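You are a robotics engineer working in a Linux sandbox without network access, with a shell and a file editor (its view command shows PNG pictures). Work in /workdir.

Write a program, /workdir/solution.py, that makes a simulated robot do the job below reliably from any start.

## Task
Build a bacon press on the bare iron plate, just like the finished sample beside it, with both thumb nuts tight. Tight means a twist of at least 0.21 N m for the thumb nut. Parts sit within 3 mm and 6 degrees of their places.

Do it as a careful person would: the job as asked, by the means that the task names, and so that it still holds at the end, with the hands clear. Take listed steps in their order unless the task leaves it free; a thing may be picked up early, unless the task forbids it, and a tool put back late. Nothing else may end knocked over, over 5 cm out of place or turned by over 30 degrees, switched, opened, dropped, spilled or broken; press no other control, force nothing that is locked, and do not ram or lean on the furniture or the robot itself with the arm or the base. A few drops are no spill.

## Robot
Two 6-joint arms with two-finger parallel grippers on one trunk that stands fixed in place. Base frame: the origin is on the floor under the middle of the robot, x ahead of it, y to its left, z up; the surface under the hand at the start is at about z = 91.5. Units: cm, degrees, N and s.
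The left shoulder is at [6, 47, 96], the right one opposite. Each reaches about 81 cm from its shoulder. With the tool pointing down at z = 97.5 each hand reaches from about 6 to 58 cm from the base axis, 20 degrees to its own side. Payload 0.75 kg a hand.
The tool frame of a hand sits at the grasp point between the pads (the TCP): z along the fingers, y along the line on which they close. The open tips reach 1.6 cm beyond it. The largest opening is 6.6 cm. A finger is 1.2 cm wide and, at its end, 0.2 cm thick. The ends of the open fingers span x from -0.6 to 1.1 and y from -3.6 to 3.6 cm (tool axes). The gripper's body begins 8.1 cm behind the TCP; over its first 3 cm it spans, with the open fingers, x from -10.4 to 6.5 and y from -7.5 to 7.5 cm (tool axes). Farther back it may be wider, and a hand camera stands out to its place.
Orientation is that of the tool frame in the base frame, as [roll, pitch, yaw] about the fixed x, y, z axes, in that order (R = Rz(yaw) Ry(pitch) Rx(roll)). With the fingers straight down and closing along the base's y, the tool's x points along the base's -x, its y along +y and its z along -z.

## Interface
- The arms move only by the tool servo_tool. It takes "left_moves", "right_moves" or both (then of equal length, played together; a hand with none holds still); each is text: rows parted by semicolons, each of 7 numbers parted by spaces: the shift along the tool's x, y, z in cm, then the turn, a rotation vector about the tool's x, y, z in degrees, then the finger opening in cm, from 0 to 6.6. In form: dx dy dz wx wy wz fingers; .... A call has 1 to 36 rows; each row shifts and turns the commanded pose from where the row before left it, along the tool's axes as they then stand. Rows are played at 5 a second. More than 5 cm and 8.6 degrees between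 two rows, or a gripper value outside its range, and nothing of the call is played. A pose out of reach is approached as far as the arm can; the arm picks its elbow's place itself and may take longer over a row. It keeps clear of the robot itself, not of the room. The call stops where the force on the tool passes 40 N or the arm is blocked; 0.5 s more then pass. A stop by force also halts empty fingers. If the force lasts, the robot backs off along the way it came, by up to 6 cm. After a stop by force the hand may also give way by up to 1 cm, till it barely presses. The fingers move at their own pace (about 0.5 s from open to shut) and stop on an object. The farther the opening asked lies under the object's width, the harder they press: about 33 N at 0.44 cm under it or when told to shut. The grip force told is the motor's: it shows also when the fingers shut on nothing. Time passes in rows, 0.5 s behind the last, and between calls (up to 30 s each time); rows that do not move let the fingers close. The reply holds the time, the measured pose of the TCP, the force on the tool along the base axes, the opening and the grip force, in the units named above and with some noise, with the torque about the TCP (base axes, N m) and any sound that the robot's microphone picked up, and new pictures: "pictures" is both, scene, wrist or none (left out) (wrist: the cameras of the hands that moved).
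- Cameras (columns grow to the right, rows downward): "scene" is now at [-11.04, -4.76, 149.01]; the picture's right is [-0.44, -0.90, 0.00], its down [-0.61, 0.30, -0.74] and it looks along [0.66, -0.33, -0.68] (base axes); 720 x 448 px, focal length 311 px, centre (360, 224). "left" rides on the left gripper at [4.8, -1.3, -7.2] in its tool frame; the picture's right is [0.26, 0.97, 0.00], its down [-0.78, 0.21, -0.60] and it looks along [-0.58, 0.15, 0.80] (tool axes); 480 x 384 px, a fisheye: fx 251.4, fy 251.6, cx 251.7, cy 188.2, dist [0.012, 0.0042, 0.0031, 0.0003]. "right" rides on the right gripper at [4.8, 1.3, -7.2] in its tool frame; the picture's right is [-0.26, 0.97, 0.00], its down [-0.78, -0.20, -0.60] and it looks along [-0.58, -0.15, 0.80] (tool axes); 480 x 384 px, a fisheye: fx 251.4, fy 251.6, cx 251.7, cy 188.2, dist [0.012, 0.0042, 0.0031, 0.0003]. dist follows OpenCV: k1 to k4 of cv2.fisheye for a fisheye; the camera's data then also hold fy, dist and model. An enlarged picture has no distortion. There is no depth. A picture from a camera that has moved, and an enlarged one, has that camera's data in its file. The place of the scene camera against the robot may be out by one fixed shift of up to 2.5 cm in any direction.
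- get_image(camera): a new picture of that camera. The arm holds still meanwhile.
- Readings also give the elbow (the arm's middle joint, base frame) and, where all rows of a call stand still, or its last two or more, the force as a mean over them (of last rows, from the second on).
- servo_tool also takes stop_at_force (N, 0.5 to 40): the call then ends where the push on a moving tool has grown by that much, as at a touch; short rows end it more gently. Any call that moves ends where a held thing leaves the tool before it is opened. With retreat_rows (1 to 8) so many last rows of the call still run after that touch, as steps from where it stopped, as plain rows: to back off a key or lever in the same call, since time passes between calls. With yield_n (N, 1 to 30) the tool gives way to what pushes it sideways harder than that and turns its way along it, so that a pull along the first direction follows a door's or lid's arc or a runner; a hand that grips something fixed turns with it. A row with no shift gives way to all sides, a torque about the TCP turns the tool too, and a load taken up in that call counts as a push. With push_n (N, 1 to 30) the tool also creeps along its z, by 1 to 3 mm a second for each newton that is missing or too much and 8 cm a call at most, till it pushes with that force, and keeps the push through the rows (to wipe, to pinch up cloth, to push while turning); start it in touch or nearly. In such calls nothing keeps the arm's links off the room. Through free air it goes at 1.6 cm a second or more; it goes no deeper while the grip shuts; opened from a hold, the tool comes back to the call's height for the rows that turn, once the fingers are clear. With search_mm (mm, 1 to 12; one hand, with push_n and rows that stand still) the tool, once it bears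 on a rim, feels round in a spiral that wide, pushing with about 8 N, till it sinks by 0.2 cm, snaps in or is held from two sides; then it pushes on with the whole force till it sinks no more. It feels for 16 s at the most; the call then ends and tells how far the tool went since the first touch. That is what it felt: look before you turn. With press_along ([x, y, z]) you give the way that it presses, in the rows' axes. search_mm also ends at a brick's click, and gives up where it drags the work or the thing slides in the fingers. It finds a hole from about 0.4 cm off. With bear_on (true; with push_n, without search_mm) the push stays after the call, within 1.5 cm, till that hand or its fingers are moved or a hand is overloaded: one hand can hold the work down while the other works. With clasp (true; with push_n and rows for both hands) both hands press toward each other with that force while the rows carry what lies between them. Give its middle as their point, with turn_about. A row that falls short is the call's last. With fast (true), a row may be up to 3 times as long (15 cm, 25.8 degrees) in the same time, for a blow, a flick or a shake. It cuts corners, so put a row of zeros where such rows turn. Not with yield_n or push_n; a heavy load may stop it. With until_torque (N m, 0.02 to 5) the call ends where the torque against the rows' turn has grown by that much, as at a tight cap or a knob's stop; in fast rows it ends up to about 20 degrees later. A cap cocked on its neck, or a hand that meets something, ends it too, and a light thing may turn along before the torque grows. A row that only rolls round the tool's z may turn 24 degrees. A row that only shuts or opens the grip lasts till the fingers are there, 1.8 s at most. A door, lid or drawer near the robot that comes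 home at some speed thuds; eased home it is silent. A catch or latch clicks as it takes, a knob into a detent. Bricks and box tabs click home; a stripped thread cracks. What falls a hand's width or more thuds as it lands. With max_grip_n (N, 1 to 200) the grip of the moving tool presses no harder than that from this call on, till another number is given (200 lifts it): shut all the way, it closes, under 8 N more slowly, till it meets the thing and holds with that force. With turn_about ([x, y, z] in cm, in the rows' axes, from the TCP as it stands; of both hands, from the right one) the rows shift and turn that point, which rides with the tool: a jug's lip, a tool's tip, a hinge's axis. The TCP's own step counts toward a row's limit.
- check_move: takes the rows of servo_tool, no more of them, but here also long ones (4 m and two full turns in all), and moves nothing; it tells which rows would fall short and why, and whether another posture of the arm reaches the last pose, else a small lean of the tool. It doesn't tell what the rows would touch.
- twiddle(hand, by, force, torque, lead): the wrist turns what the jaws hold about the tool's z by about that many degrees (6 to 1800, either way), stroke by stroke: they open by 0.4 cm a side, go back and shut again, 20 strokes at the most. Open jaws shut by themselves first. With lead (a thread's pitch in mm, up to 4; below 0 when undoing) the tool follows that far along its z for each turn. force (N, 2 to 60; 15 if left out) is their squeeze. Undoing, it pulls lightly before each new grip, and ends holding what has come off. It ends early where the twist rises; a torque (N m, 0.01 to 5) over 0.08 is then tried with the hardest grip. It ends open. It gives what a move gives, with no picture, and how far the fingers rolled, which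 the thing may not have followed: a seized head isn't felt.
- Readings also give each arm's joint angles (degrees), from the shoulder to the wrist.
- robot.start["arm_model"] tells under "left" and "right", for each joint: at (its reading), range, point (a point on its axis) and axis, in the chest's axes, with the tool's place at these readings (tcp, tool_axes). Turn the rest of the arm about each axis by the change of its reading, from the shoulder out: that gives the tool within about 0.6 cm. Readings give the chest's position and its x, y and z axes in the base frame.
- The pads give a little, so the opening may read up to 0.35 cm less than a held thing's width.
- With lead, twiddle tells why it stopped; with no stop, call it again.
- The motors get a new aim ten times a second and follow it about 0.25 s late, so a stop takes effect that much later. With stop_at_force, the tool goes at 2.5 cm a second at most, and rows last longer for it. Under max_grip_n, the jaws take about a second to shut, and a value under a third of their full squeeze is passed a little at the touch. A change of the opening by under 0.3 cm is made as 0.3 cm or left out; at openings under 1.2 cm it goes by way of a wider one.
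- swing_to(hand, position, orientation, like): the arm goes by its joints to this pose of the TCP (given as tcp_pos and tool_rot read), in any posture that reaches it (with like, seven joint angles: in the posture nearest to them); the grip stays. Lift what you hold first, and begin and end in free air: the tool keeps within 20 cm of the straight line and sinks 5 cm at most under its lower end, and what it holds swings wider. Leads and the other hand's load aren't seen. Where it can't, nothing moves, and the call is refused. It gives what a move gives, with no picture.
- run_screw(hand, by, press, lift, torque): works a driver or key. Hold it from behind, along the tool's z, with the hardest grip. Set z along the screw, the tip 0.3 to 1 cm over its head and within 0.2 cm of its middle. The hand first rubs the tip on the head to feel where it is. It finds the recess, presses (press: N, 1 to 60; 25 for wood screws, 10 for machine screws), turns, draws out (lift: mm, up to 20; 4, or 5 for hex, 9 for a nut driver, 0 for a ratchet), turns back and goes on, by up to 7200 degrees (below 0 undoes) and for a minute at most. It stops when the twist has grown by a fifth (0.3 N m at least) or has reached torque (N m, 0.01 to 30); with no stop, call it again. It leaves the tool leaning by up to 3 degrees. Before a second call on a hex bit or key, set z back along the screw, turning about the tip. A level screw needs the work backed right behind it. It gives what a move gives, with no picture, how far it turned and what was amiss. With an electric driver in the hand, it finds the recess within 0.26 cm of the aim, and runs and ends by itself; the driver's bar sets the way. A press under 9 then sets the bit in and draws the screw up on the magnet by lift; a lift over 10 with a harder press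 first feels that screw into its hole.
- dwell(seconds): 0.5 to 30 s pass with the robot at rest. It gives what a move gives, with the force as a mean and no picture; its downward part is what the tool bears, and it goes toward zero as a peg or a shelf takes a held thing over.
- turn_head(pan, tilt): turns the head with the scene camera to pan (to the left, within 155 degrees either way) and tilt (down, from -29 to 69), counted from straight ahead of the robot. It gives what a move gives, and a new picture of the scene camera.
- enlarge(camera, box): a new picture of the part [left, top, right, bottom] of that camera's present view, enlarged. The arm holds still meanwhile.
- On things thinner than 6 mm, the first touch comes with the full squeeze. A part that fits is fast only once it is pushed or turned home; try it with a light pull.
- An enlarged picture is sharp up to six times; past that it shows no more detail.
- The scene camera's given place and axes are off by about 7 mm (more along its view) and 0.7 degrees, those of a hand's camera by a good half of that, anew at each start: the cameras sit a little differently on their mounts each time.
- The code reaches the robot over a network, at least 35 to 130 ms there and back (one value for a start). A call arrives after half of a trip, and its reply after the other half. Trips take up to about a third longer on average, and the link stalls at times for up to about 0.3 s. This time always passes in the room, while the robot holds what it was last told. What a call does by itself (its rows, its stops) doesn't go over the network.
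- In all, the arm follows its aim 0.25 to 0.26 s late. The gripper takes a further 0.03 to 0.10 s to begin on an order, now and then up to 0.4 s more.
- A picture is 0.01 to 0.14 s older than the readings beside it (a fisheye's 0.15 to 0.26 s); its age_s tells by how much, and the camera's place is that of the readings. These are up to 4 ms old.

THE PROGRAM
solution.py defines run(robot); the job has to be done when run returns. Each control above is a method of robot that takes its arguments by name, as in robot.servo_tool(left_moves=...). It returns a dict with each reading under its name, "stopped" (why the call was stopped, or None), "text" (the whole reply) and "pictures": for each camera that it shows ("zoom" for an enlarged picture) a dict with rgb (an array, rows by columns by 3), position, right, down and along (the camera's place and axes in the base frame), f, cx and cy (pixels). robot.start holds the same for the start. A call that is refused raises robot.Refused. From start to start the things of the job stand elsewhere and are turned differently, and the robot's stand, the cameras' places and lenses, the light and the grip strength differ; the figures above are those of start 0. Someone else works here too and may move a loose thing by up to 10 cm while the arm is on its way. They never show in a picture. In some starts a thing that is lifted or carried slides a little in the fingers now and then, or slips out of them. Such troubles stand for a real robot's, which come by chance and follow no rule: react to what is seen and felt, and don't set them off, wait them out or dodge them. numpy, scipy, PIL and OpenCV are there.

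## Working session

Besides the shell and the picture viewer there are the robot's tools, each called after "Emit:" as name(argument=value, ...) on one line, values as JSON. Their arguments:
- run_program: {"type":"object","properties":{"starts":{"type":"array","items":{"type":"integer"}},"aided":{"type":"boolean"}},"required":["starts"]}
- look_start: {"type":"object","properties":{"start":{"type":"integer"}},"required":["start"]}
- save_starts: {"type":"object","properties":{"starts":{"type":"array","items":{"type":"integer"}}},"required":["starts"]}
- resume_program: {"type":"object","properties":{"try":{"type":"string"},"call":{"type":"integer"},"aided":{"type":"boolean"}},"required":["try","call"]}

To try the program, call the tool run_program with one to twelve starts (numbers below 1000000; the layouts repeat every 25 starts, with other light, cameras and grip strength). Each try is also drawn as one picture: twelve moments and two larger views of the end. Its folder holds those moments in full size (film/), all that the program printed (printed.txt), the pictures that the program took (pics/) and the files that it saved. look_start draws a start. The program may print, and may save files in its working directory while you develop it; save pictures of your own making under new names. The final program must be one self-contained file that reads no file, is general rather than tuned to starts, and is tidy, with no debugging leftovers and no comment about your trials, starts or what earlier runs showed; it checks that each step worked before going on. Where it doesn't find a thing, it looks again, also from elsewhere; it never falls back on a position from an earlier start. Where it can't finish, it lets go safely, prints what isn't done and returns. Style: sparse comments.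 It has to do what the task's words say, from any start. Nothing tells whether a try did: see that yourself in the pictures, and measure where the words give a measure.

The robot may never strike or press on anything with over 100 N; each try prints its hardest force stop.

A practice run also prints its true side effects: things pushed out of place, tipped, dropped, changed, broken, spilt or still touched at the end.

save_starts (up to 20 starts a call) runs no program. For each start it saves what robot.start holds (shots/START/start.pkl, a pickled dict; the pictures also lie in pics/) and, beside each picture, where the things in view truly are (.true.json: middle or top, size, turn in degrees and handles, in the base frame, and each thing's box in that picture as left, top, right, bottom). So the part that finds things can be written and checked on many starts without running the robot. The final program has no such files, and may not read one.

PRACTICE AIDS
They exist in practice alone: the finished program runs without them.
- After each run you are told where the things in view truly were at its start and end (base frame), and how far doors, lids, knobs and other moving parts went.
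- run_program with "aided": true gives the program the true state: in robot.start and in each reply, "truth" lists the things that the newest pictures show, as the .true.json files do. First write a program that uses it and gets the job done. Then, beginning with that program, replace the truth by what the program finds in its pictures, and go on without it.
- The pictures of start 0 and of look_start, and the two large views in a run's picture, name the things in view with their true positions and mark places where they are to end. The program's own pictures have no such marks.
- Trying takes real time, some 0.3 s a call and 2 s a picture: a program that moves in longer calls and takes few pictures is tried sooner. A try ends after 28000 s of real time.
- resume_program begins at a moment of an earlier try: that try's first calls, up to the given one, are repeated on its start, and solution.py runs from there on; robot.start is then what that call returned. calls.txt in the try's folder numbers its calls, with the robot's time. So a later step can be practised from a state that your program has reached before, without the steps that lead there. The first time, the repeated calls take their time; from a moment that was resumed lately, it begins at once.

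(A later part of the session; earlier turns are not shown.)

```bash
cd /workdir && ls -la . src runs && cat src/a_geom.py
```

```text
.:
total 16300
drwxr-xr-x  8 agent agent     4096 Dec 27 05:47 .
drwxr-xr-x 22 root  root      4096 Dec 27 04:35 ..
drwxr-xr-x  2 agent agent     4096 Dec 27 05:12 __pycache__
-rw-r--r--  1 agent agent      779 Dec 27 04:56 an1.py
-rw-r--r--  1 agent agent 16575618 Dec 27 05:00 an2.pkl
-rw-r--r--  1 agent agent     3194 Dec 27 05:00 an2.py
-rw-r--r--  1 agent agent     1958 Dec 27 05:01 an3.py
-rw-r--r--  1 agent agent      819 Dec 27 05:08 an4.py
-rw-r--r--  1 agent agent     1112 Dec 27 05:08 an5.py
-rw-r--r--  1 agent agent      902 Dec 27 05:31 an6.py
-rw-r--r--  1 agent agent     3703 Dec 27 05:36 an7.py
-rw-r--r--  1 agent agent     1325 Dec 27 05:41 an8.py
-rw-r--r--  1 agent agent      920 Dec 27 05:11 dev.py
-rw-r--r--  1 agent agent     1098 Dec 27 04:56 kin.py
-rw-r--r--  1 agent agent     2398 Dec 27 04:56 lib0.py
-rw-r--r--  1 agent agent     4052 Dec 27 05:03 lib1.py
-rw-r--r--  1 agent agent     1403 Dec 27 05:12 lib2.py
-rw-r--r--  1 agent agent      341 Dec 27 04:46 mont.py
-rw-r--r--  1 agent agent      644 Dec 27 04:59 mt.py
drwxr-xr-x  2 agent agent     4096 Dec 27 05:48 pics
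drwxr-xr-x 24 agent agent     4096 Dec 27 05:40 runs
drwxr-xr-x 27 agent agent     4096 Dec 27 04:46 shots
-rw-r--r--  1 agent agent      592 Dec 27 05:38 solution.py
drwxr-xr-x  2 agent agent     4096 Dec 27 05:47 src
drwxr-xr-x  3 agent agent     4096 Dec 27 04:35 start0
-rw-r--r--  1 agent agent      760 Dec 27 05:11 t1.py
-rw-r--r--  1 agent agent     1388 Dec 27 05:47 t2.py
-rw-r--r--  1 agent agent      714 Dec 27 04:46 tab.py
-rw-r--r--  1 agent agent      874 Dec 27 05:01 top.py

runs:
total 96
drwxr-xr-x 24 agent agent 4096 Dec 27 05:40 .
drwxr-xr-x  8 agent agent 4096 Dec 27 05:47 ..
drwxr-xr-x  3 agent agent 4096 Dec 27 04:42 002_start1
drwxr-xr-x  4 agent agent 4096 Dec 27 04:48 004_start0
drwxr-xr-x  4 agent agent 4096 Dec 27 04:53 005_start0
drwxr-xr-x  4 agent agent 4096 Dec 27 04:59 006_start0
drwxr-xr-x  4 agent agent 4096 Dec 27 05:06 007_start0
drwxr-xr-x  4 agent agent 4096 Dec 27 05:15 008_start0
drwxr-xr-x  4 agent agent 4096 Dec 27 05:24 009_start0
drwxr-xr-x  4 agent agent 4096 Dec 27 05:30 010_start0
drwxr-xr-x  4 agent agent 4096 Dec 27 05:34 011_start0
drwxr-xr-x  4 agent agent 4096 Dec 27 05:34 011_start25
drwxr-xr-x  4 agent agent 4096 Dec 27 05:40 012_start0
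drwxr-xr-x  4 agent agent 4096 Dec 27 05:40 012_start1
drwxr-xr-x  4 agent agent 4096 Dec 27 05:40 012_start10
drwxr-xr-x  4 agent agent 4096 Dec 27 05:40 012_start11
drwxr-xr-x  4 agent agent 4096 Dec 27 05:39 012_start2
drwxr-xr-x  4 agent agent 4096 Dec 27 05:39 012_start3
drwxr-xr-x  4 agent agent 4096 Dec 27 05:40 012_start4
drwxr-xr-x  4 agent agent 4096 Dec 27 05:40 012_start5
drwxr-xr-x  4 agent agent 4096 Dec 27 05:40 012_start6
drwxr-xr-x  4 agent agent 4096 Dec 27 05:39 012_start7
drwxr-xr-x  4 agent agent 4096 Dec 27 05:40 012_start8
drwxr-xr-x  4 agent agent 4096 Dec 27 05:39 012_start9

src:
total 48
drwxr-xr-x 2 agent agent 4096 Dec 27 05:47 .
drwxr-xr-x 8 agent agent 4096 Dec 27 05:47 ..
-rw-r--r-- 1 agent agent 6876 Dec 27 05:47 a_geom.py
-rw-r--r-- 1 agent agent 7813 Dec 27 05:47 b_vision.py
-rw-r--r-- 1 agent agent 2796 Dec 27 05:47 c_belief.py
-rw-r--r-- 1 agent agent 9555 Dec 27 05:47 d_arm.py
-rw-r--r-- 1 agent agent 6740 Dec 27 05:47 e_survey.py
"""Builds the bacon press with a self-calibrating two-arm robot. Units: cm and radians."""
import cv2
import numpy as np
from scipy.spatial.transform import Rotation

DEG = np.pi / 180
TABLE = 91.5
UP = np.array([0.0, 0.0, 1.0])


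class Setback(Exception):
    """A step went wrong and may be tried again."""


class Hopeless(Exception):
    """The job cannot be finished."""


# ---------------------------------------------------------------- geometry

def rot(v):
    return cv2.Rodrigues(np.asarray(v, float))[0]


def unrot(R):
    w = np.array([R[2, 1] - R[1, 2], R[0, 2] - R[2, 0], R[1, 0] - R[0, 1]]) / 2
    s, c = np.linalg.norm(w), (np.trace(R) - 1) / 2
    if c < -0.9:
        return Rotation.from_matrix(R).as_rotvec()
    return w if s < 1e-9 else w * np.arctan2(s, c) / s


def pose(p=(0, 0, 0), R=None):
    T = np.eye(4)
    T[:3, 3] = p
    if R is not None:
        T[:3, :3] = R
    return T


def inv(T):
    return pose(-T[:3, :3].T @ T[:3, 3], T[:3, :3].T)


def step(twist):
    return pose(twist[:3], rot(twist[3:]))


def between(A, B):
    """The twist, in A's axes, that leads from pose A to pose B."""
    D = inv(A) @ B
    return np.r_[D[:3, 3], unrot(D[:3, :3])]


def apply(T, X):
    return np.asarray(X) @ T[:3, :3].T + T[:3, 3]


def flat(xy, yaw=0.0, z=TABLE):
    return pose((xy[0], xy[1], z), rot(UP * yaw))


def shifted(T, d):
    return pose(T[:3, 3] + d, T[:3, :3])


def yaw_of(T):
    return np.arctan2(T[1, 0], T[0, 0])


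def heading(v):
    return np.arctan2(v[1], v[0])


def unit(a):
    return np.array([np.cos(a), np.sin(a)])


def wrap(a, period=2 * np.pi):
    return (a + period / 2) % period - period / 2


def facing(yaw, lean=0.0):
    """Tool axes: fingers down, the hand camera looking along yaw, fingers leaning that way."""
    return rot(UP * yaw) @ rot([0, -lean, 0]) @ np.diag([-1.0, 1.0, -1.0])


# ---------------------------------------------------------------- shapes

STUD_X, STUD_TOP, SLAB = 4.75, 10.9, 1.2
FINGER_TIP = 1.6


def outline(length, width, r, z, x=0.0):
    """A closed rectangle with rounded corners at height z."""
    points = [[x + sx * (length / 2 - r) + r * np.cos(a), sy * (width / 2 - r) + r * np.sin(a), z]
              for k, (sx, sy) in enumerate(((1, 1), (-1, 1), (-1, -1), (1, -1)))
              for a in np.linspace(k, k + 1, 7 if r else 1) * np.pi / 2]
    return np.array(points + points[:1])


def ring(r, z, x=0.0):
    a = np.linspace(0, 2 * np.pi, 33)
    return np.c_[x + r * np.cos(a), r * np.sin(a), np.full(len(a), z)]


class Block:
    """An upright box with rounded corners, for clearances and for what hides the view."""

    def __init__(self, length, width, r, height, x=0.0):
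        self.core, self.r, self.height, self.x = np.array([length, width]) / 2 - r, r, height, x
        self.solid = np.vstack([outline(length, width, r, z, x) for z in (0, height)])

    def distance(self, X):
        side = np.linalg.norm(np.maximum(np.abs(X[..., :2] - [self.x, 0]) - self.core, 0), axis=-1) - self.r
        above = X[..., 2] - self.height
        return np.hypot(np.maximum(side, 0), np.maximum(above, 0)) + np.minimum(np.maximum(side, above), 0)


class Shape:
    """Convex solids that give silhouettes, and lines drawn on the upper side."""

    def __init__(self, size, solids, lines=(), corner=0.0):
        self.length, self.width, self.height = size
        self.solids, self.lines = [np.vstack(s) for s in solids], list(lines)
        self.round = self.length == self.width
        self.blocks = [Block(self.length, self.width, self.width / 2 if self.round else corner, self.height)]
        half = np.array([self.length, self.width]) / 2
        spread = np.vstack([ring(half[0], 0)[:32:4]] if self.round else
                           [np.linspace([-half[0], y, 0], [half[0], y, 0], 11) for y in (-half[1], 0, half[1])])
        self.foot = np.vstack([spread, np.zeros(3)])


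def bar(width, height, edge=0.0):
    holes = [ring(0.39, height, x) for x in (-STUD_X, STUD_X)]
    if not edge:
        top = outline(13.5, width, 0, height)
        return Shape((13.5, width, height), [[outline(13.5, width, 0, 0), top]], holes + [top])
    layers = []
    for a in np.linspace(0, np.pi / 2, 5):
        cut, drop = edge * (1 - np.cos(a)), edge * (1 - np.sin(a))
        layers += [outline(13.5 - 2 * cut, width - 2 * cut, edge - cut + 0.01, z) for z in (drop, height - drop)]
    return Shape((13.5, width, height), [layers], holes)


def sleeve(r, height):
    layers = [ring(r - 0.05, 0), ring(r, 0.05), ring(r, height - 0.05), ring(r - 0.05, height)]
    return Shape((2 * r, 2 * r, height), [layers], [ring(0.48, height), ring(0.35, height - 0.12), layers[-1]])


def plate(stack=SLAB):
    """The iron plate, with parts stacked on it up to the given height."""
    slab = [outline(17, 9.5, 1.2, 0), outline(17, 9.5, 1.2, SLAB - 0.1), outline(16.8, 9.3, 1.1, SLAB)]
    studs = [[ring(0.3, stack, x), ring(0.3, STUD_TOP - 0.15, x), ring(0.2, STUD_TOP, x)]
             for x in (-STUD_X, STUD_X) if stack < STUD_TOP - 0.5]
    shape = Shape((17, 9.5, SLAB), [slab] + studs, corner=1.2)
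    shape.blocks += [Block(0.6, 0.6, 0.3, STUD_TOP, x) for x in (-STUD_X, STUD_X)]
    shape.stack = [Block(13.5, width, 0, min(stack, top)) for width, top in ((5.2, 2.4), (3.6, 6.1), (2.8, 12))
                   if stack > SLAB]
    shape.blocks += shape.stack
    return shape


SHAPES = {
    'plate': plate(), 'sample': plate(11.2),
    'weight': bar(5.2, 1.2), 'shield': bar(3.6, 1.0), 'grip': bar(2.8, 2.0, 0.5),
    'spacer': sleeve(0.95, 3.4), 'ferrule': sleeve(1.05, 1.6),
    'nut': Shape((2.8, 2.8, 1.5), [[ring(1.35, 0.5), ring(1.35, 1.42), ring(1.3, 1.5)]],
                 [ring(0.34, 1.5), ring(1.3, 1.5)]),
}


def finger(sign, opening, z):
    """Corners of a finger's section at depth z of the tool frame: outer and inner front, inner and outer back."""
    up = FINGER_TIP - z
    front, back = 0.9 + 0.19 * up, -0.13 - 0.36 * up
    inner, outer = sign * (opening / 2 + 0.098 * up), sign * (opening / 2 + 0.1 + 0.45 * up)
    return np.array([[front, outer, z], [front, inner, z], [back, inner, z], [back, outer, z]])


def finger_edges(opening):
    lines = [np.vstack([finger(s, opening, -3)[0], finger(s, opening, FINGER_TIP)[:3], finger(s, opening, -3)[2]])
             for s in (-1, 1)]
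    return Shape((opening, 1, 0), [], lines)


def lattice(low, high, gap):
    axes = [np.linspace(a, b, int(np.ceil((b - a) / gap)) + 1) for a, b in zip(low, high)]
    return np.stack(np.meshgrid(*axes, indexing='ij'), -1).reshape(-1, len(axes))


GRIPPER_BODY = np.vstack([lattice((-10.4, -7.5, -8.1), (6.5, 7.5, -8.1), 1.3),
                          lattice((-10.4, -7.5, -11), (6.5, 7.5, -11), 2.5),
                          lattice((4.0, -2, -6.8), (5.8, 2, -6.8), 1.3),
                          lattice((-5, -4, -21), (5, 4, -14), 4)])
```

```bash
cd /workdir && cat src/b_vision.py src/c_belief.py
```

```text
# ---------------------------------------------------------------- pictures

def camera_pose(picture):
    axes = Rotation.from_matrix(np.c_[picture['right'], picture['down'], picture['along']])
    return pose(picture['position'], axes.as_matrix())


class View:
    """A picture, with its lens and the edges in it."""

    def __init__(self, picture):
        self.rgb = picture['rgb']
        self.f, self.centre = picture['f'], np.array([picture['cx'], picture['cy']]) - 0.5
        self.dist = picture.get('dist')
        self.size = np.array(self.rgb.shape[1::-1])
        self.tone = cv2.GaussianBlur(16 * np.sqrt(self.rgb.astype(np.float32) + 8), (0, 0), 0.7)
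        self.maps = {}

    def pixels(self, X):
        if self.dist is None:
            return self.centre + self.f * X[..., :2] / np.maximum(X[..., 2:], 0.3)
        r = np.linalg.norm(X[..., :2], axis=-1, keepdims=True) + 1e-9
        a = np.arctan2(r, X[..., 2:])
        return self.centre + self.f * X[..., :2] / r * a * np.polyval(np.r_[self.dist[::-1], 1], a * a)

    def rays(self, U):
        return np.c_[(np.atleast_2d(U) - self.centre) / self.f, np.ones(len(np.atleast_2d(U)))]

    def inside(self, U, margin=3):
        return np.all((U > margin) & (U < self.size - 1 - margin), axis=-1)

    def sample(self, image, U):
        U = U.astype(np.float32)
        return cv2.remap(image, U[..., 0], U[..., 1], cv2.INTER_LINEAR, borderMode=cv2.BORDER_REPLICATE)

    def edge_maps(self, spread):
        """Edge strength in 8 directions, widened to the given number of pixels."""
        if spread not in self.maps:
            gx, gy = (cv2.Sobel(self.tone, -1, *d, scale=1 / 8) for d in ((1, 0), (0, 1)))
            g = np.sqrt((gx ** 2 + gy ** 2).mean(2))
            sharp = np.maximum(g - 0.7 * cv2.GaussianBlur(g, (0, 0), 3), 0)
            angle = np.arctan2(2 * (gx * gy).sum(2), (gx ** 2 - gy ** 2).sum(2)) / 2
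            maps = [sharp / (sharp + 1.5) * np.cos(angle - k * np.pi / 8) ** 8 for k in range(8)]
            maps = [cv2.dilate(m.astype(np.float32), np.ones((spread, spread))) for m in maps]
            self.maps[spread] = np.array([cv2.GaussianBlur(m, (0, 0), 0.3 * spread + 0.3) for m in maps])
        return self.maps[spread]

    def cover(self, solids, grow=3):
        """Mask of what convex solids (in camera axes) hide."""
        mask = np.zeros(self.rgb.shape[:2], np.uint8)
        for X in solids:
            X = X[X[:, 2] > 0.3]
            if len(X) > 2:
                hull = cv2.convexHull(np.clip(self.pixels(X), -2e4, 2e4).astype(np.int32))
                cv2.fillConvexPoly(mask, hull, 1)
        return cv2.dilate(mask, np.ones((2 * grow + 1,) * 2)) > 0


def silhouette(solid, T):
    X = apply(T, solid)
    d = X.mean(0) / np.linalg.norm(X.mean(0))
    a = np.cross(d, [0, 1, 0])
    plane = np.c_[X @ a, X @ np.cross(d, a)] / np.maximum(X @ d, 0.1)[:, None]
    order = cv2.convexHull((plane * 1000).astype(np.float32), returnPoints=False).ravel()
    return solid[np.r_[order, order[0]]]


def contour(view, shape, T, hidden=None, count=240):
    """Points on the edges that the view should show, with their pixels, normals and motion per twist."""
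    lines = [silhouette(s, T) for s in shape.solids]
    if inv(T)[2, 3] > shape.height or not shape.solids:
        lines += shape.lines
    A, B = np.vstack([c[:-1] for c in lines]), np.vstack([c[1:] for c in lines])
    ends = [np.clip(view.pixels(apply(T, X)), -view.size, 2 * view.size) for X in (A, B)]
    run = np.r_[0, np.cumsum(np.linalg.norm(ends[1] - ends[0], axis=1) + 1e-9)]
    gap = max(2.0, run[-1] / count)
    at = np.arange(gap / 2, run[-1], gap)
    i = np.searchsorted(run, at) - 1
    along = B[i] - A[i]
    X = A[i] + along * ((at - run[i]) / (run[i + 1] - run[i]))[:, None]
    U = view.pixels(apply(T, X))
    t = view.pixels(apply(T, X + 0.01 * along)) - U
    N = np.c_[t[:, 1], -t[:, 0]] / (np.linalg.norm(t, axis=1, keepdims=True) + 1e-12)
    ok = view.inside(U) & (apply(T, X)[:, 2] > 1)
    if hidden is not None:
        ok[ok] = ~hidden[U[ok, 1].astype(int), U[ok, 0].astype(int)]
    X, U, N = X[ok], U[ok], N[ok]
    J = np.stack([view.pixels(apply(T @ step(e), X)) - U for e in 1e-4 * np.eye(6)], -1) / 1e-4
    return U, N, J, ok.mean() if len(ok) else 0.0


def root(cov):
    value, vector = np.linalg.eigh(cov)
    return vector * np.sqrt(np.maximum(value, 0))


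def rough_match(view, U, N, J, L):
    """Grid search along the three most uncertain ways in which the contour can move."""
    _, size, ways = np.linalg.svd(np.einsum('ni,nij->nj', N, J) @ L / np.sqrt(len(U) / 2), full_matrices=False)
    size, ways = size[:3], ways[:3]
    if size[0] < 1.2:
        return np.zeros(6), 2.0
    spread = 3
    while np.prod(2 * np.ceil(3 * size / spread) + 1) > 15000:
        spread += 2
    axes = [np.arange(-int(3 * s / spread + 0.5), int(3 * s / spread + 0.5) + 1) * spread / max(s, 1e-6) for s in size]
    Z = np.stack(np.meshgrid(*axes), -1).reshape(-1, 3)
    Z = Z[(Z ** 2).sum(1) < 11]
    some = slice(None, None, max(1, len(U) // 110))
    V = U[some] + np.einsum('nij,kj->kni', J[some] @ L @ ways.T, Z)
    V = np.clip(V + 0.5, 0, view.size - 1).astype(int)
    bins = np.round(np.arctan2(N[some, 1], N[some, 0]) / (np.pi / 8)).astype(int) % 8
    score = view.edge_maps(spread)[bins, V[..., 1], V[..., 0]].mean(1) - 0.004 * (Z ** 2).sum(1)
    return L @ ways.T @ Z[score.argmax()], float(spread)


def edge_peaks(view, U, N, reach):
    """Offsets and strengths of the edges that cross each normal."""
    offsets = np.arange(-reach - 1, reach + 1.1, 0.5)
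    line = U[:, None] + offsets[:, None] * N[:, None]
    side = np.c_[-N[:, 1], N[:, 0]][:, None]
    left, middle, right = (view.sample(view.tone, line + k * side) for k in (-1.0, 0.0, 1.0))
    tone = (left + middle + right) / 3
    g = np.sqrt(((tone[:, 2:] - tone[:, :-2]) ** 2).mean(2))
    across = np.sqrt(((right - left)[:, 2:-2] ** 2).mean(2)) / 2
    a, b, c = g[:, :-2], g[:, 1:-1], g[:, 2:]
    peak = (b > a) & (b >= c) & (across < 0.6 * b + 0.3)
    place = offsets[2:-2] + 0.25 * (a - c) / np.minimum(a - 2 * b + c, -1e-6)
    b = np.maximum(b - 0.8, 0)
    return np.where(peak, place, 0), np.where(peak, b / (b + 3), 0)


class Sighting:
    """A shape fitted to a view: its pose T there, and the evidence as a quadratic (H, g) about T."""

    def __init__(self, view, shape, T0, cov, hidden=None):
        self.T, self.score, self.seen = T0, 0.0, 0.0
        self.H, self.g = np.zeros((6, 6)), np.zeros(6)
        L = root(cov)
        U, N, J, _ = contour(view, shape, T0, hidden)
        if len(U) < 20:
            return
        twist, width = rough_match(view, U, N, J, L)
        for width in (1.5 * width, max(0.6 * width, 1.5), 1.0):
            T = T0 @ step(twist)
            U, N, J, self.seen = contour(view, shape, T, hidden)
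            if len(U) < 20:
                return
            place, strength = edge_peaks(view, U, N, np.ceil(2.5 * width))
            A, move, n = np.einsum('ni,nij->nj', N, J), np.zeros(6), np.arange(len(U))
            for w in width * np.array([1.0, 0.85, 0.7, 0.6]):
                fit = strength * np.exp(-0.5 * ((place - (A @ move)[:, None]) / w) ** 2)
                best = fit.argmax(1)
                weight = fit[n, best] * min(1.0, 60 / len(U)) / (0.7 * w) ** 2
                H, g = A.T @ (A * weight[:, None]), A.T @ (weight * place[n, best])
                z = np.linalg.solve(np.eye(6) + L.T @ H @ L, L.T @ (g + H @ twist))
                move = L @ z - twist
            twist = twist + move
        self.T, self.H, self.g = T0 @ step(twist), H, g - H @ move
        self.score = float((strength * np.exp(-0.5 * (place - (A @ move)[:, None]) ** 2)).max(1).mean())
        self.points = U + N * (A @ move)[:, None], fit[n, best]


# ---------------------------------------------------------------- estimates

def nudged(value, twist):
    return value @ step(twist) if value.ndim == 2 else value + twist


class Belief:
    """Poses and joint offsets, six numbers each, with their common covariance (a Kalman filter)."""

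    def __init__(self):
        self.value, self.slot, self.P = {}, {}, np.zeros((0, 0))

    def reset(self, key, value, sigma):
        if key not in self.slot:
            self.slot[key] = len(self.P) + np.arange(6)
            self.P = np.pad(self.P, (0, 6))
        self.P[self.slot[key]] = self.P[:, self.slot[key]] = 0
        self.value[key] = value
        self.loosen(key, sigma)

    def loosen(self, key, sigma):
        self.P[self.slot[key], self.slot[key]] += np.square(sigma)

    def predict(self, model):
        T, J = model(self.value), np.zeros((6, len(self.P)))
        for key, slot in self.slot.items():
            for i, e in zip(slot, 1e-5 * np.eye(6)):
                J[:, i] = between(T, model({**self.value, key: nudged(self.value[key], e)})) / 1e-5
        return T, J

    def update(self, model, sighting, floor):
        """Takes in a sighting of model(values), trusting it no further than the covariance floor."""
        soften = np.linalg.inv(np.eye(6) + sighting.H @ floor)
        H, g = soften @ sighting.H, soften @ sighting.g
        before, change = self.value, np.zeros(len(self.P))
        for _ in range(2):
            T, J = self.predict(model)
            gain = self.P @ J.T @ np.linalg.inv(np.eye(6) + H @ J @ self.P @ J.T)
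            change = gain @ (g - H @ (between(sighting.T, T) - J @ change))
            self.value = {key: nudged(before[key], change[slot]) for key, slot in self.slot.items()}
        self.P = self.P - gain @ H @ J @ self.P
        self.P = (self.P + self.P.T) / 2


def on_top(spread, turn):
    """Doubt about a thing that stands on a level surface."""
    return np.array([spread, spread, 0, 0, 0, turn * DEG])


class Thing:
    """Something whose pose is kept in the belief, relative to what carries it (a hand, the plate or nothing)."""

    def __init__(self, belief, kind):
        self.belief, self.kind, self.shape, self.carrier = belief, kind, SHAPES[kind], None

    def put(self, T, sigma, carrier=None):
        self.carrier = carrier
        self.belief.reset(self, T, sigma * np.r_[np.ones(5), not self.shape.round])

    def locate(self, values=None):
        values = values or self.belief.value
        return self.carrier.locate(values) @ values[self] if self.carrier else values[self]

    @property
    def xy(self):
        return self.locate()[:2, 3]

    def distance(self, X):
        X = apply(inv(self.locate()), X)
        return np.min([block.distance(X) for block in self.shape.blocks], axis=0)
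```

```bash
cd /workdir && cat src/d_arm.py src/e_survey.py
```

```text
# ---------------------------------------------------------------- arms

JOINTS = [0, 1, 3, 4, 5, 6]
FRICTION = np.array([0.12, 0.85, 0.45, 0.12, 0.25, 0.15]) * DEG  # half of the band in which a joint sticks
SPARED = np.array([0, 0.6, 0, 0.3, 0, 0]) * DEG  # smaller moves of these joints are left to the others
STRAIGHTEST = 38 * DEG


def about_y(a):
    return np.array([[np.cos(a), 0, np.sin(a)], [0, 1, 0], [-np.sin(a), 0, np.cos(a)]])


def about_z(a):
    return np.array([[np.cos(a), -np.sin(a), 0], [np.sin(a), np.cos(a), 0], [0, 0, 1]])


class Arm:
    """One arm. q is what the motors read, order is what they were told, locate() is where the tool truly is."""

    def __init__(self, robot, side, belief):
        self.robot, self.side, self.belief = robot, side, belief
        start, model = robot.start, robot.start['arm_model'][side]
        points, angles = np.array(model['point']), np.array(model['at']) * DEG
        self.shoulder = points[1] + start['chest position']
        upper = about_z(-angles[0]) @ (points[3] - points[1])
        self.bend = np.arctan2(upper[0], upper[2]) - angles[1]
        self.upper, self.fore, self.hand = np.linalg.norm([upper, points[5] - points[3], model['tcp'] - points[5]], axis=1)
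        self.limits = (np.array(model['range'])[JOINTS] + [5, -5]) * DEG
        self.limits[2:5] = [STRAIGHTEST, self.limits[2, 1]], [-80 * DEG, 80 * DEG], [20 * DEG, self.limits[4, 1]]
        self.read(start)
        self.order, self.opening = self.q.copy(), self.width
        self.edges = np.array([0, -0.65, 0.1, 0, -0.1, 0]) * DEG + np.outer([-1, 1], FRICTION)
        self.held, self.calibrated = None, False
        self.home = pose(self.shoulder + [24, 0, 23], facing(0))

        self.lens = View(start['pictures'][side])
        self.mount, self.offsets, self.base = ((side, name) for name in ('mount', 'offsets', 'base'))
        belief.reset(self.mount, inv(self.forward(self.q)) @ camera_pose(start['pictures'][side]),
                     [0.4] * 3 + [0.3 * DEG] * 3)
        belief.reset(self.offsets, np.zeros(6), np.array([1, 1, 1, 2.5, 2.5, 3]) * DEG)
        belief.reset(self.base, pose(), [0.2, 0.2, 0.3] + [0.05 * DEG] * 3)

    def forward(self, q):
        turn, fore = about_z(q[0]), about_y(q[1] + q[2])
        wrist = self.shoulder + turn @ (self.upper * about_y(q[1] + self.bend)[:, 2] + self.fore * fore[:, 2])
        R = turn @ fore @ about_z(q[3]) @ about_y(q[4]) @ about_z(q[5])
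        return pose(wrist + self.hand * R[:, 2], R)

    def backward(self, T):
        w = T[:3, 3] - self.hand * T[:3, 2] - self.shoulder
        d, pitch = np.linalg.norm(w), np.arctan2(np.hypot(w[0], w[1]), w[2])
        above, below = (np.arccos(np.clip((a * a + d * d - b * b) / (2 * a * d), -1, 1))
                        for a, b in ((self.upper, self.fore), (self.fore, self.upper)))
        R = (about_z(heading(w)) @ about_y(pitch + below)).T @ T[:3, :3]
        return np.array([heading(w), pitch - above - self.bend, above + below + self.bend,
                         heading(R[:, 2]), np.arccos(np.clip(R[2, 2], -1, 1)), np.arctan2(R[2, 1], -R[2, 0])])

    def locate(self, values=None, q=None):
        values = values or self.belief.value
        return values[self.base] @ self.forward((self.q if q is None else q) + values[self.offsets])

    def camera(self, values=None):
        return self.locate(values) @ (values or self.belief.value)[self.mount]

    def joints_for(self, T):
        return wrap(self.backward(inv(self.belief.value[self.base]) @ T) - self.belief.value[self.offsets])

    def reaches(self, T, spare=0.0):
        q, spare = self.joints_for(T), spare * DEG * np.array([0, 0, 1, 1, 1, 2])
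        return bool(np.all((q > self.limits[:, 0] + spare) & (q < self.limits[:, 1] - spare)))

    def radius(self, xy):
        return np.linalg.norm(np.asarray(xy)[..., :2] - self.shoulder[:2], axis=-1)

    def outward(self, xy):
        return heading(np.asarray(xy)[:2] - self.shoulder[:2])

    def raised(self, T, level):
        """The pose lifted to a level over the table, and drawn in as far as the reach demands."""
        T = shifted(T, UP * max(0.0, TABLE + level - T[2, 3]))
        inward = -np.r_[unit(self.outward(T[:3, 3] - self.hand * T[:3, 2])), 0]
        while self.joints_for(T)[2] < STRAIGHTEST and self.radius(T[:3, 3]) > 20:
            T = shifted(T, 0.5 * inward)
        return T

    def cloud(self, opening, load=None):
        """Points, in the tool frame, that stand for the hand and for a load given as (shape, pose)."""
        points = [GRIPPER_BODY] + [finger(s, opening, z) for s in (-1, 1) for z in np.linspace(FINGER_TIP, -6, 8)]
        return np.vstack(points + ([apply(load[1], load[0].foot)] if load else []))

    def read(self, reply):
        R = Rotation.from_euler('xyz', reply[self.side + '_tool_rot'], degrees=True).as_matrix()
        self.q = self.backward(pose(reply[self.side + '_tcp_pos'], R))
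        self.width = reply[self.side + '_gripper_width']
        self.twist = -float(np.dot(reply[self.side + '_ft_torque'], R[:, 2]))

    def rows_between(self, a, b):
        twist = between(self.forward(a), self.forward(b))
        rolls_only = np.allclose(a[:5], b[:5])
        if np.linalg.norm(twist[:3]) < 4.95 and np.linalg.norm(twist[3:]) < (23.9 if rolls_only else 8.5) * DEG:
            return [np.r_[twist[:3], twist[3:] / DEG, self.opening]]
        return self.rows_between(a, (a + b) / 2) + self.rows_between((a + b) / 2, b)

    def play(self, orders, **options):
        """Sends joint orders as rows. Returns why the arm stopped early, if it did."""
        rows = [row for a, b in zip([self.order] + orders, orders) for row in self.rows_between(a, b)]
        before = self.q
        for i in range(0, len(rows), 36):
            text = ';'.join(' '.join('%.4f' % v for v in row) for row in rows[i:i + 36])
            reply = self.robot.servo_tool(**{self.side + '_moves': text}, **options)
            self.read(reply)
            if reply['stopped']:
                break
        self.order = self.q + self.edges.mean(0) if reply['stopped'] else orders[-1]
        posture = np.abs(self.q - before)[:5].max()
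        self.belief.loosen(self.offsets, np.full(6, 0.1 * DEG) * np.sqrt(posture))
        return reply['stopped']

    def follow(self, path, learn=True, **options):
        """Goes through joint positions, ordering each joint as far ahead as its friction needs."""
        lead, way, run = self.order - self.q, np.zeros(6, int), np.zeros(6)
        orders, last = [], self.q
        for q in path:
            moves = np.abs(q - last) > 0.03 * DEG
            turn = np.where(moves, np.sign(q - last), way).astype(int)
            run = np.where(turn == way, run, 0) + np.where(moves, np.abs(q - last), 0)
            way, last = turn, np.where(moves, q, last)
            lead = np.where(way == 0, lead, self.edges[(way + 1) // 2, range(6)])
            orders.append(q + lead)
        stopped = self.play(orders + orders[-1:], **options)
        if stopped:
            raise Setback('the %s arm stopped: %s' % (self.side, stopped))
        if learn:
            miss = np.clip(path[-1] - self.q, -1.5 * DEG, 1.5 * DEG) * (way != 0)
            self.edges += 0.6 * miss * np.where(run > 3 * DEG, 1, np.array([way < 0, way > 0]))
            middle, half = self.edges.mean(0), np.clip(np.diff(self.edges, axis=0)[0] / 2, 0.6 * FRICTION, 1.6 * FRICTION)
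            self.edges = middle + np.outer([-1, 1], half)

    def pace(self, a, b, stride):
        """Joint positions on the way from a to b, about a stride of the tool apart."""
        poses = [self.forward(a + (b - a) * t) for t in np.linspace(0, 1, 7)]
        steps = np.array([between(A, B) for A, B in zip(poses, poses[1:])])
        count = 6 * max(np.linalg.norm(steps[:, :3], axis=1).max() / stride,
                        np.linalg.norm(steps[:, 3:], axis=1).max() / (7.5 * DEG))
        return list(np.linspace(a, b, int(np.ceil(count)) + 1)[1:])

    def slide(self, T, stride=1.5, **options):
        """Moves the tool in a straight line."""
        A = self.locate()
        twist = between(A, T)
        count = int(max(1, np.ceil(np.linalg.norm(twist[:3]) / stride), np.ceil(np.linalg.norm(twist[3:]) / (6 * DEG))))
        poses = [A @ step(twist * t) for t in np.linspace(0, 1, count + 1)[1:]]
        if not all(self.reaches(P, -4) for P in poses):
            raise Setback('a move is out of the %s arm\'s reach' % self.side)
        self.follow([self.joints_for(P) for P in poses], **options)

    def inch(self, T, point, **options):
        """A short, exact move. Returns by how much the given point of the tool misses its place."""
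        q = self.joints_for(T)
        spared = np.abs(q - self.q) < SPARED
        at = pose(point)
        J = np.stack([between(T @ at, self.locate(q=q + e) @ at) for e in 1e-4 * np.eye(6)], 1) / 1e-4
        J = J / np.array([0.02, 0.02, 0.04, 0.5 * DEG, 0.5 * DEG, 0.15 * DEG])[:, None]
        q[~spared] += np.linalg.lstsq(J[:, ~spared], J[:, spared] @ (q - self.q)[spared], rcond=None)[0]
        q[spared] = self.q[spared]
        self.follow(self.pace(self.q, q, 0.4) or [q], **options)
        return apply(self.locate(), point) - apply(T, point)

    def settle(self, T, point, across, along=0.25):
        for _ in range(4):
            miss = self.inch(T, point)
            if np.hypot(*miss[:2]) < across and abs(miss[2]) < along:
                break

    def grip(self, opening):
        self.opening = opening
        self.play([self.order])


# ---------------------------------------------------------------- the view from the head

WORK_LOW, WORK_HIGH = np.array([24.0, -68.0]), np.array([69.0, 38.0])
# Brightness against the table top, and the log ratios of red to green and of green to blue.
COLOURS = {'plate': (0.17, 0.05, 0.06), 'sample': (0.17, 0.05, 0.06), 'weight': (0.35, 0.02, 0.01),
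           'shield': (0.41, 0.47, 0.36), 'grip': (0.33, 0.25, 0.23), 'spacer': (0.7, 0.0, 0.0),
           'ferrule': (0.5, 0.2, 0.62), 'nut': (0.46, 0.21, 0.66), 'table': (0.95, 0.0, 0.0)}


def stitched(tiles, f, low, high):
    """One picture, with the table top equally bright all over, from enlarged parts of one view."""
    size = np.ceil((high - low) * f).astype(int)
    rays = low + (lattice((0, 0), size - 1, 1).reshape(*size, 2).swapaxes(0, 1) + 0.5) / f
    total, weights = np.zeros((*size[::-1], 3), np.float32), np.full((*size[::-1], 1), 1e-6, np.float32)
    for tile in tiles:
        view = View(tile)
        U = view.centre + view.f * rays
        rgb = view.sample(view.rgb, U).astype(np.float32)
        weight = np.clip(np.minimum(U, view.size - 1 - U).min(-1, keepdims=True), 0, 30).astype(np.float32)
        shared = (weight[..., 0] > 0) & (weights[..., 0] > 1)
        gain = (total / weights)[shared].sum() / rgb[shared].sum() if shared.any() else 1.0
        total += gain * rgb * weight
        weights += weight
    rgb = total / weights
    grey = rgb.min(2)
    white = np.median(rgb[grey > 0.8 * np.percentile(grey, 90)], axis=0)
    return {'rgb': rgb * (200 / white), 'f': f, 'cx': -low[0] * f, 'cy': -low[1] * f}


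class Overview(View):
    """The stitched picture of the work area, and the search for things in it."""

    def __init__(self, picture, camera):
        super().__init__(picture)
        self.camera = camera
        logs = np.log((cv2.GaussianBlur(self.rgb, (0, 0), 1.0) + 2) / 200)
        self.colour = np.dstack([np.log(np.exp(logs).mean(2)), -np.diff(logs, axis=2)])
        self.bare = cv2.morphologyEx((self.likeness('table') > 0.3).astype(np.uint8), cv2.MORPH_OPEN, np.ones((5, 5)))
        _, labels, stats, _ = cv2.connectedComponentsWithStats(self.bare)
        top = (labels == 1 + stats[1:, cv2.CC_STAT_AREA].argmax()).astype(np.uint8)
        self.table = cv2.fillConvexPoly(np.zeros_like(top), cv2.convexHull(cv2.findNonZero(top)), 1)
        self.unclaimed = self.table > 0

    def likeness(self, kind):
        bright, red, blue = COLOURS[kind]
        spread = np.array([0.27, 0.07 + 0.1 * red, 0.07 + 0.15 * blue], np.float32)
        return np.exp(-0.5 * (((self.colour - np.float32([np.log(bright), red, blue])) / spread) ** 2).sum(2))

    def at(self, image, X):
        U = self.pixels(apply(inv(self.camera()), X))
        return self.sample(image, U.reshape(len(X), -1, 2)).reshape(U.shape[:-1]) * self.inside(U, 0)

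    def on_table(self, X):
        """Whether points lie on the top; the table's front face looks the same, hence the second test."""
        return (self.at(self.table, X) > 0) & (self.at(self.table, X - 3.5 * UP) > 0)

    def solids(self, blocks, T):
        return [apply(inv(self.camera()) @ T, block.solid) for block in blocks]

    def claim(self, shape, T):
        self.unclaimed &= ~self.cover(self.solids(shape.blocks, T), 2)

    def fit(self, kind, shape, T, sigma):
        """(merit, pose) of a shape that is fitted near the pose T."""
        hidden = self.cover(self.solids(getattr(shape, 'stack', []), T))
        free = self.unclaimed | (self.table == 0)
        found = Sighting(self, shape, inv(self.camera()) @ T, np.diag(sigma ** 2), hidden | ~free)
        T = self.camera() @ found.T
        face = self.cover(self.solids(shape.blocks[:1], T), 0) & ~hidden & free
        colour = self.likeness(kind)[face].mean() if face.any() else 0.0
        return found.score * min(1.0, colour / 0.35, found.seen / 0.45), T

    def find_long(self, kind, shape):
        """The best (merit, pose) for a bar or a plate: a patch of its colour first, then its edges."""
        cell = 1 / 3
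        grid = lattice(WORK_LOW, WORK_HIGH, cell)
        grid = np.c_[grid, np.full(len(grid), TABLE + 0.7 * shape.height)].reshape(len(np.unique(grid[:, 0])), -1, 3)
        patch = self.at(self.likeness(kind) * self.unclaimed, grid).astype(np.float32)
        near = lattice((-12, -12), (12, 12), cell).reshape(73, 73, 2)
        yaws, answers = np.arange(0, 180, 7.5) * DEG, []
        for yaw in yaws:
            beyond = (np.abs(near @ about_z(yaw)[:2, :2]) - [shape.length / 2, shape.width / 2]).max(2)
            inner, band = beyond < 0, (beyond > 0.8) & (beyond < 2)
            answers.append(cv2.filter2D(patch, -1, inner / inner.sum() - 0.7 * band / band.sum(),
                                        borderType=cv2.BORDER_CONSTANT))
        answers, fits = np.array(answers), []
        for _ in range(1 if kind == 'plate' else 2):
            k, i, j = np.unravel_index(answers.argmax(), answers.shape)
            fits.append(self.fit(kind, shape, flat(grid[i, j], yaws[k]), on_top(1.0, 5)))
            answers[:, np.linalg.norm(grid - grid[i, j], axis=2) < 5] = -1
        return max(fits, key=lambda fit: fit[0])

    def specks(self):
        """Rays to small things that nothing known accounts for."""
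        grey = np.float32(self.tone.min(2))
        gx, gy = (cv2.Sobel(grey, -1, *d, scale=1 / 8) * self.unclaimed for d in ((1, 0), (0, 1)))
        size = np.sqrt(gx ** 2 + gy ** 2) + 4
        xx, xy, yy = (cv2.GaussianBlur(a * b / size ** 2, (0, 0), 10) for a, b in ((gx, gx), (gx, gy), (gy, gy)))
        corner = (xx + yy) / 2 - np.hypot((xx - yy) / 2, xy)
        v, u = np.nonzero((corner == cv2.dilate(corner, np.ones((15, 15)))) & (corner > 0.006) & self.unclaimed)
        order = np.argsort(-corner[v, u])[:25]
        return self.rays(np.c_[u, v][order]) @ self.camera()[:3, :3].T

    def find_round(self, wanted):
        """Poses of small round parts, as (kind, pose), given how many of each kind there are."""
        fits, eye = [], self.camera()[:3, 3]
        for ray in self.specks():
            for kind in set(wanted):
                xy = (eye + ray * (TABLE + 0.7 * SHAPES[kind].height - eye[2]) / ray[2])[:2]
                if np.all((xy > WORK_LOW) & (xy < WORK_HIGH)):
                    fits.append((*self.fit(kind, SHAPES[kind], flat(xy), on_top(0.8, 0)), kind))
        found, wanted = [], list(wanted)
        for merit, T, kind in sorted(fits, key=lambda fit: -fit[0]):
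            if merit > 0.42 and kind in wanted and all(np.linalg.norm((T - B)[:2, 3]) > 1.8 for _, B in found):
                wanted.remove(kind)
                found.append((kind, T))
                self.claim(SHAPES[kind], T)
        return found
```

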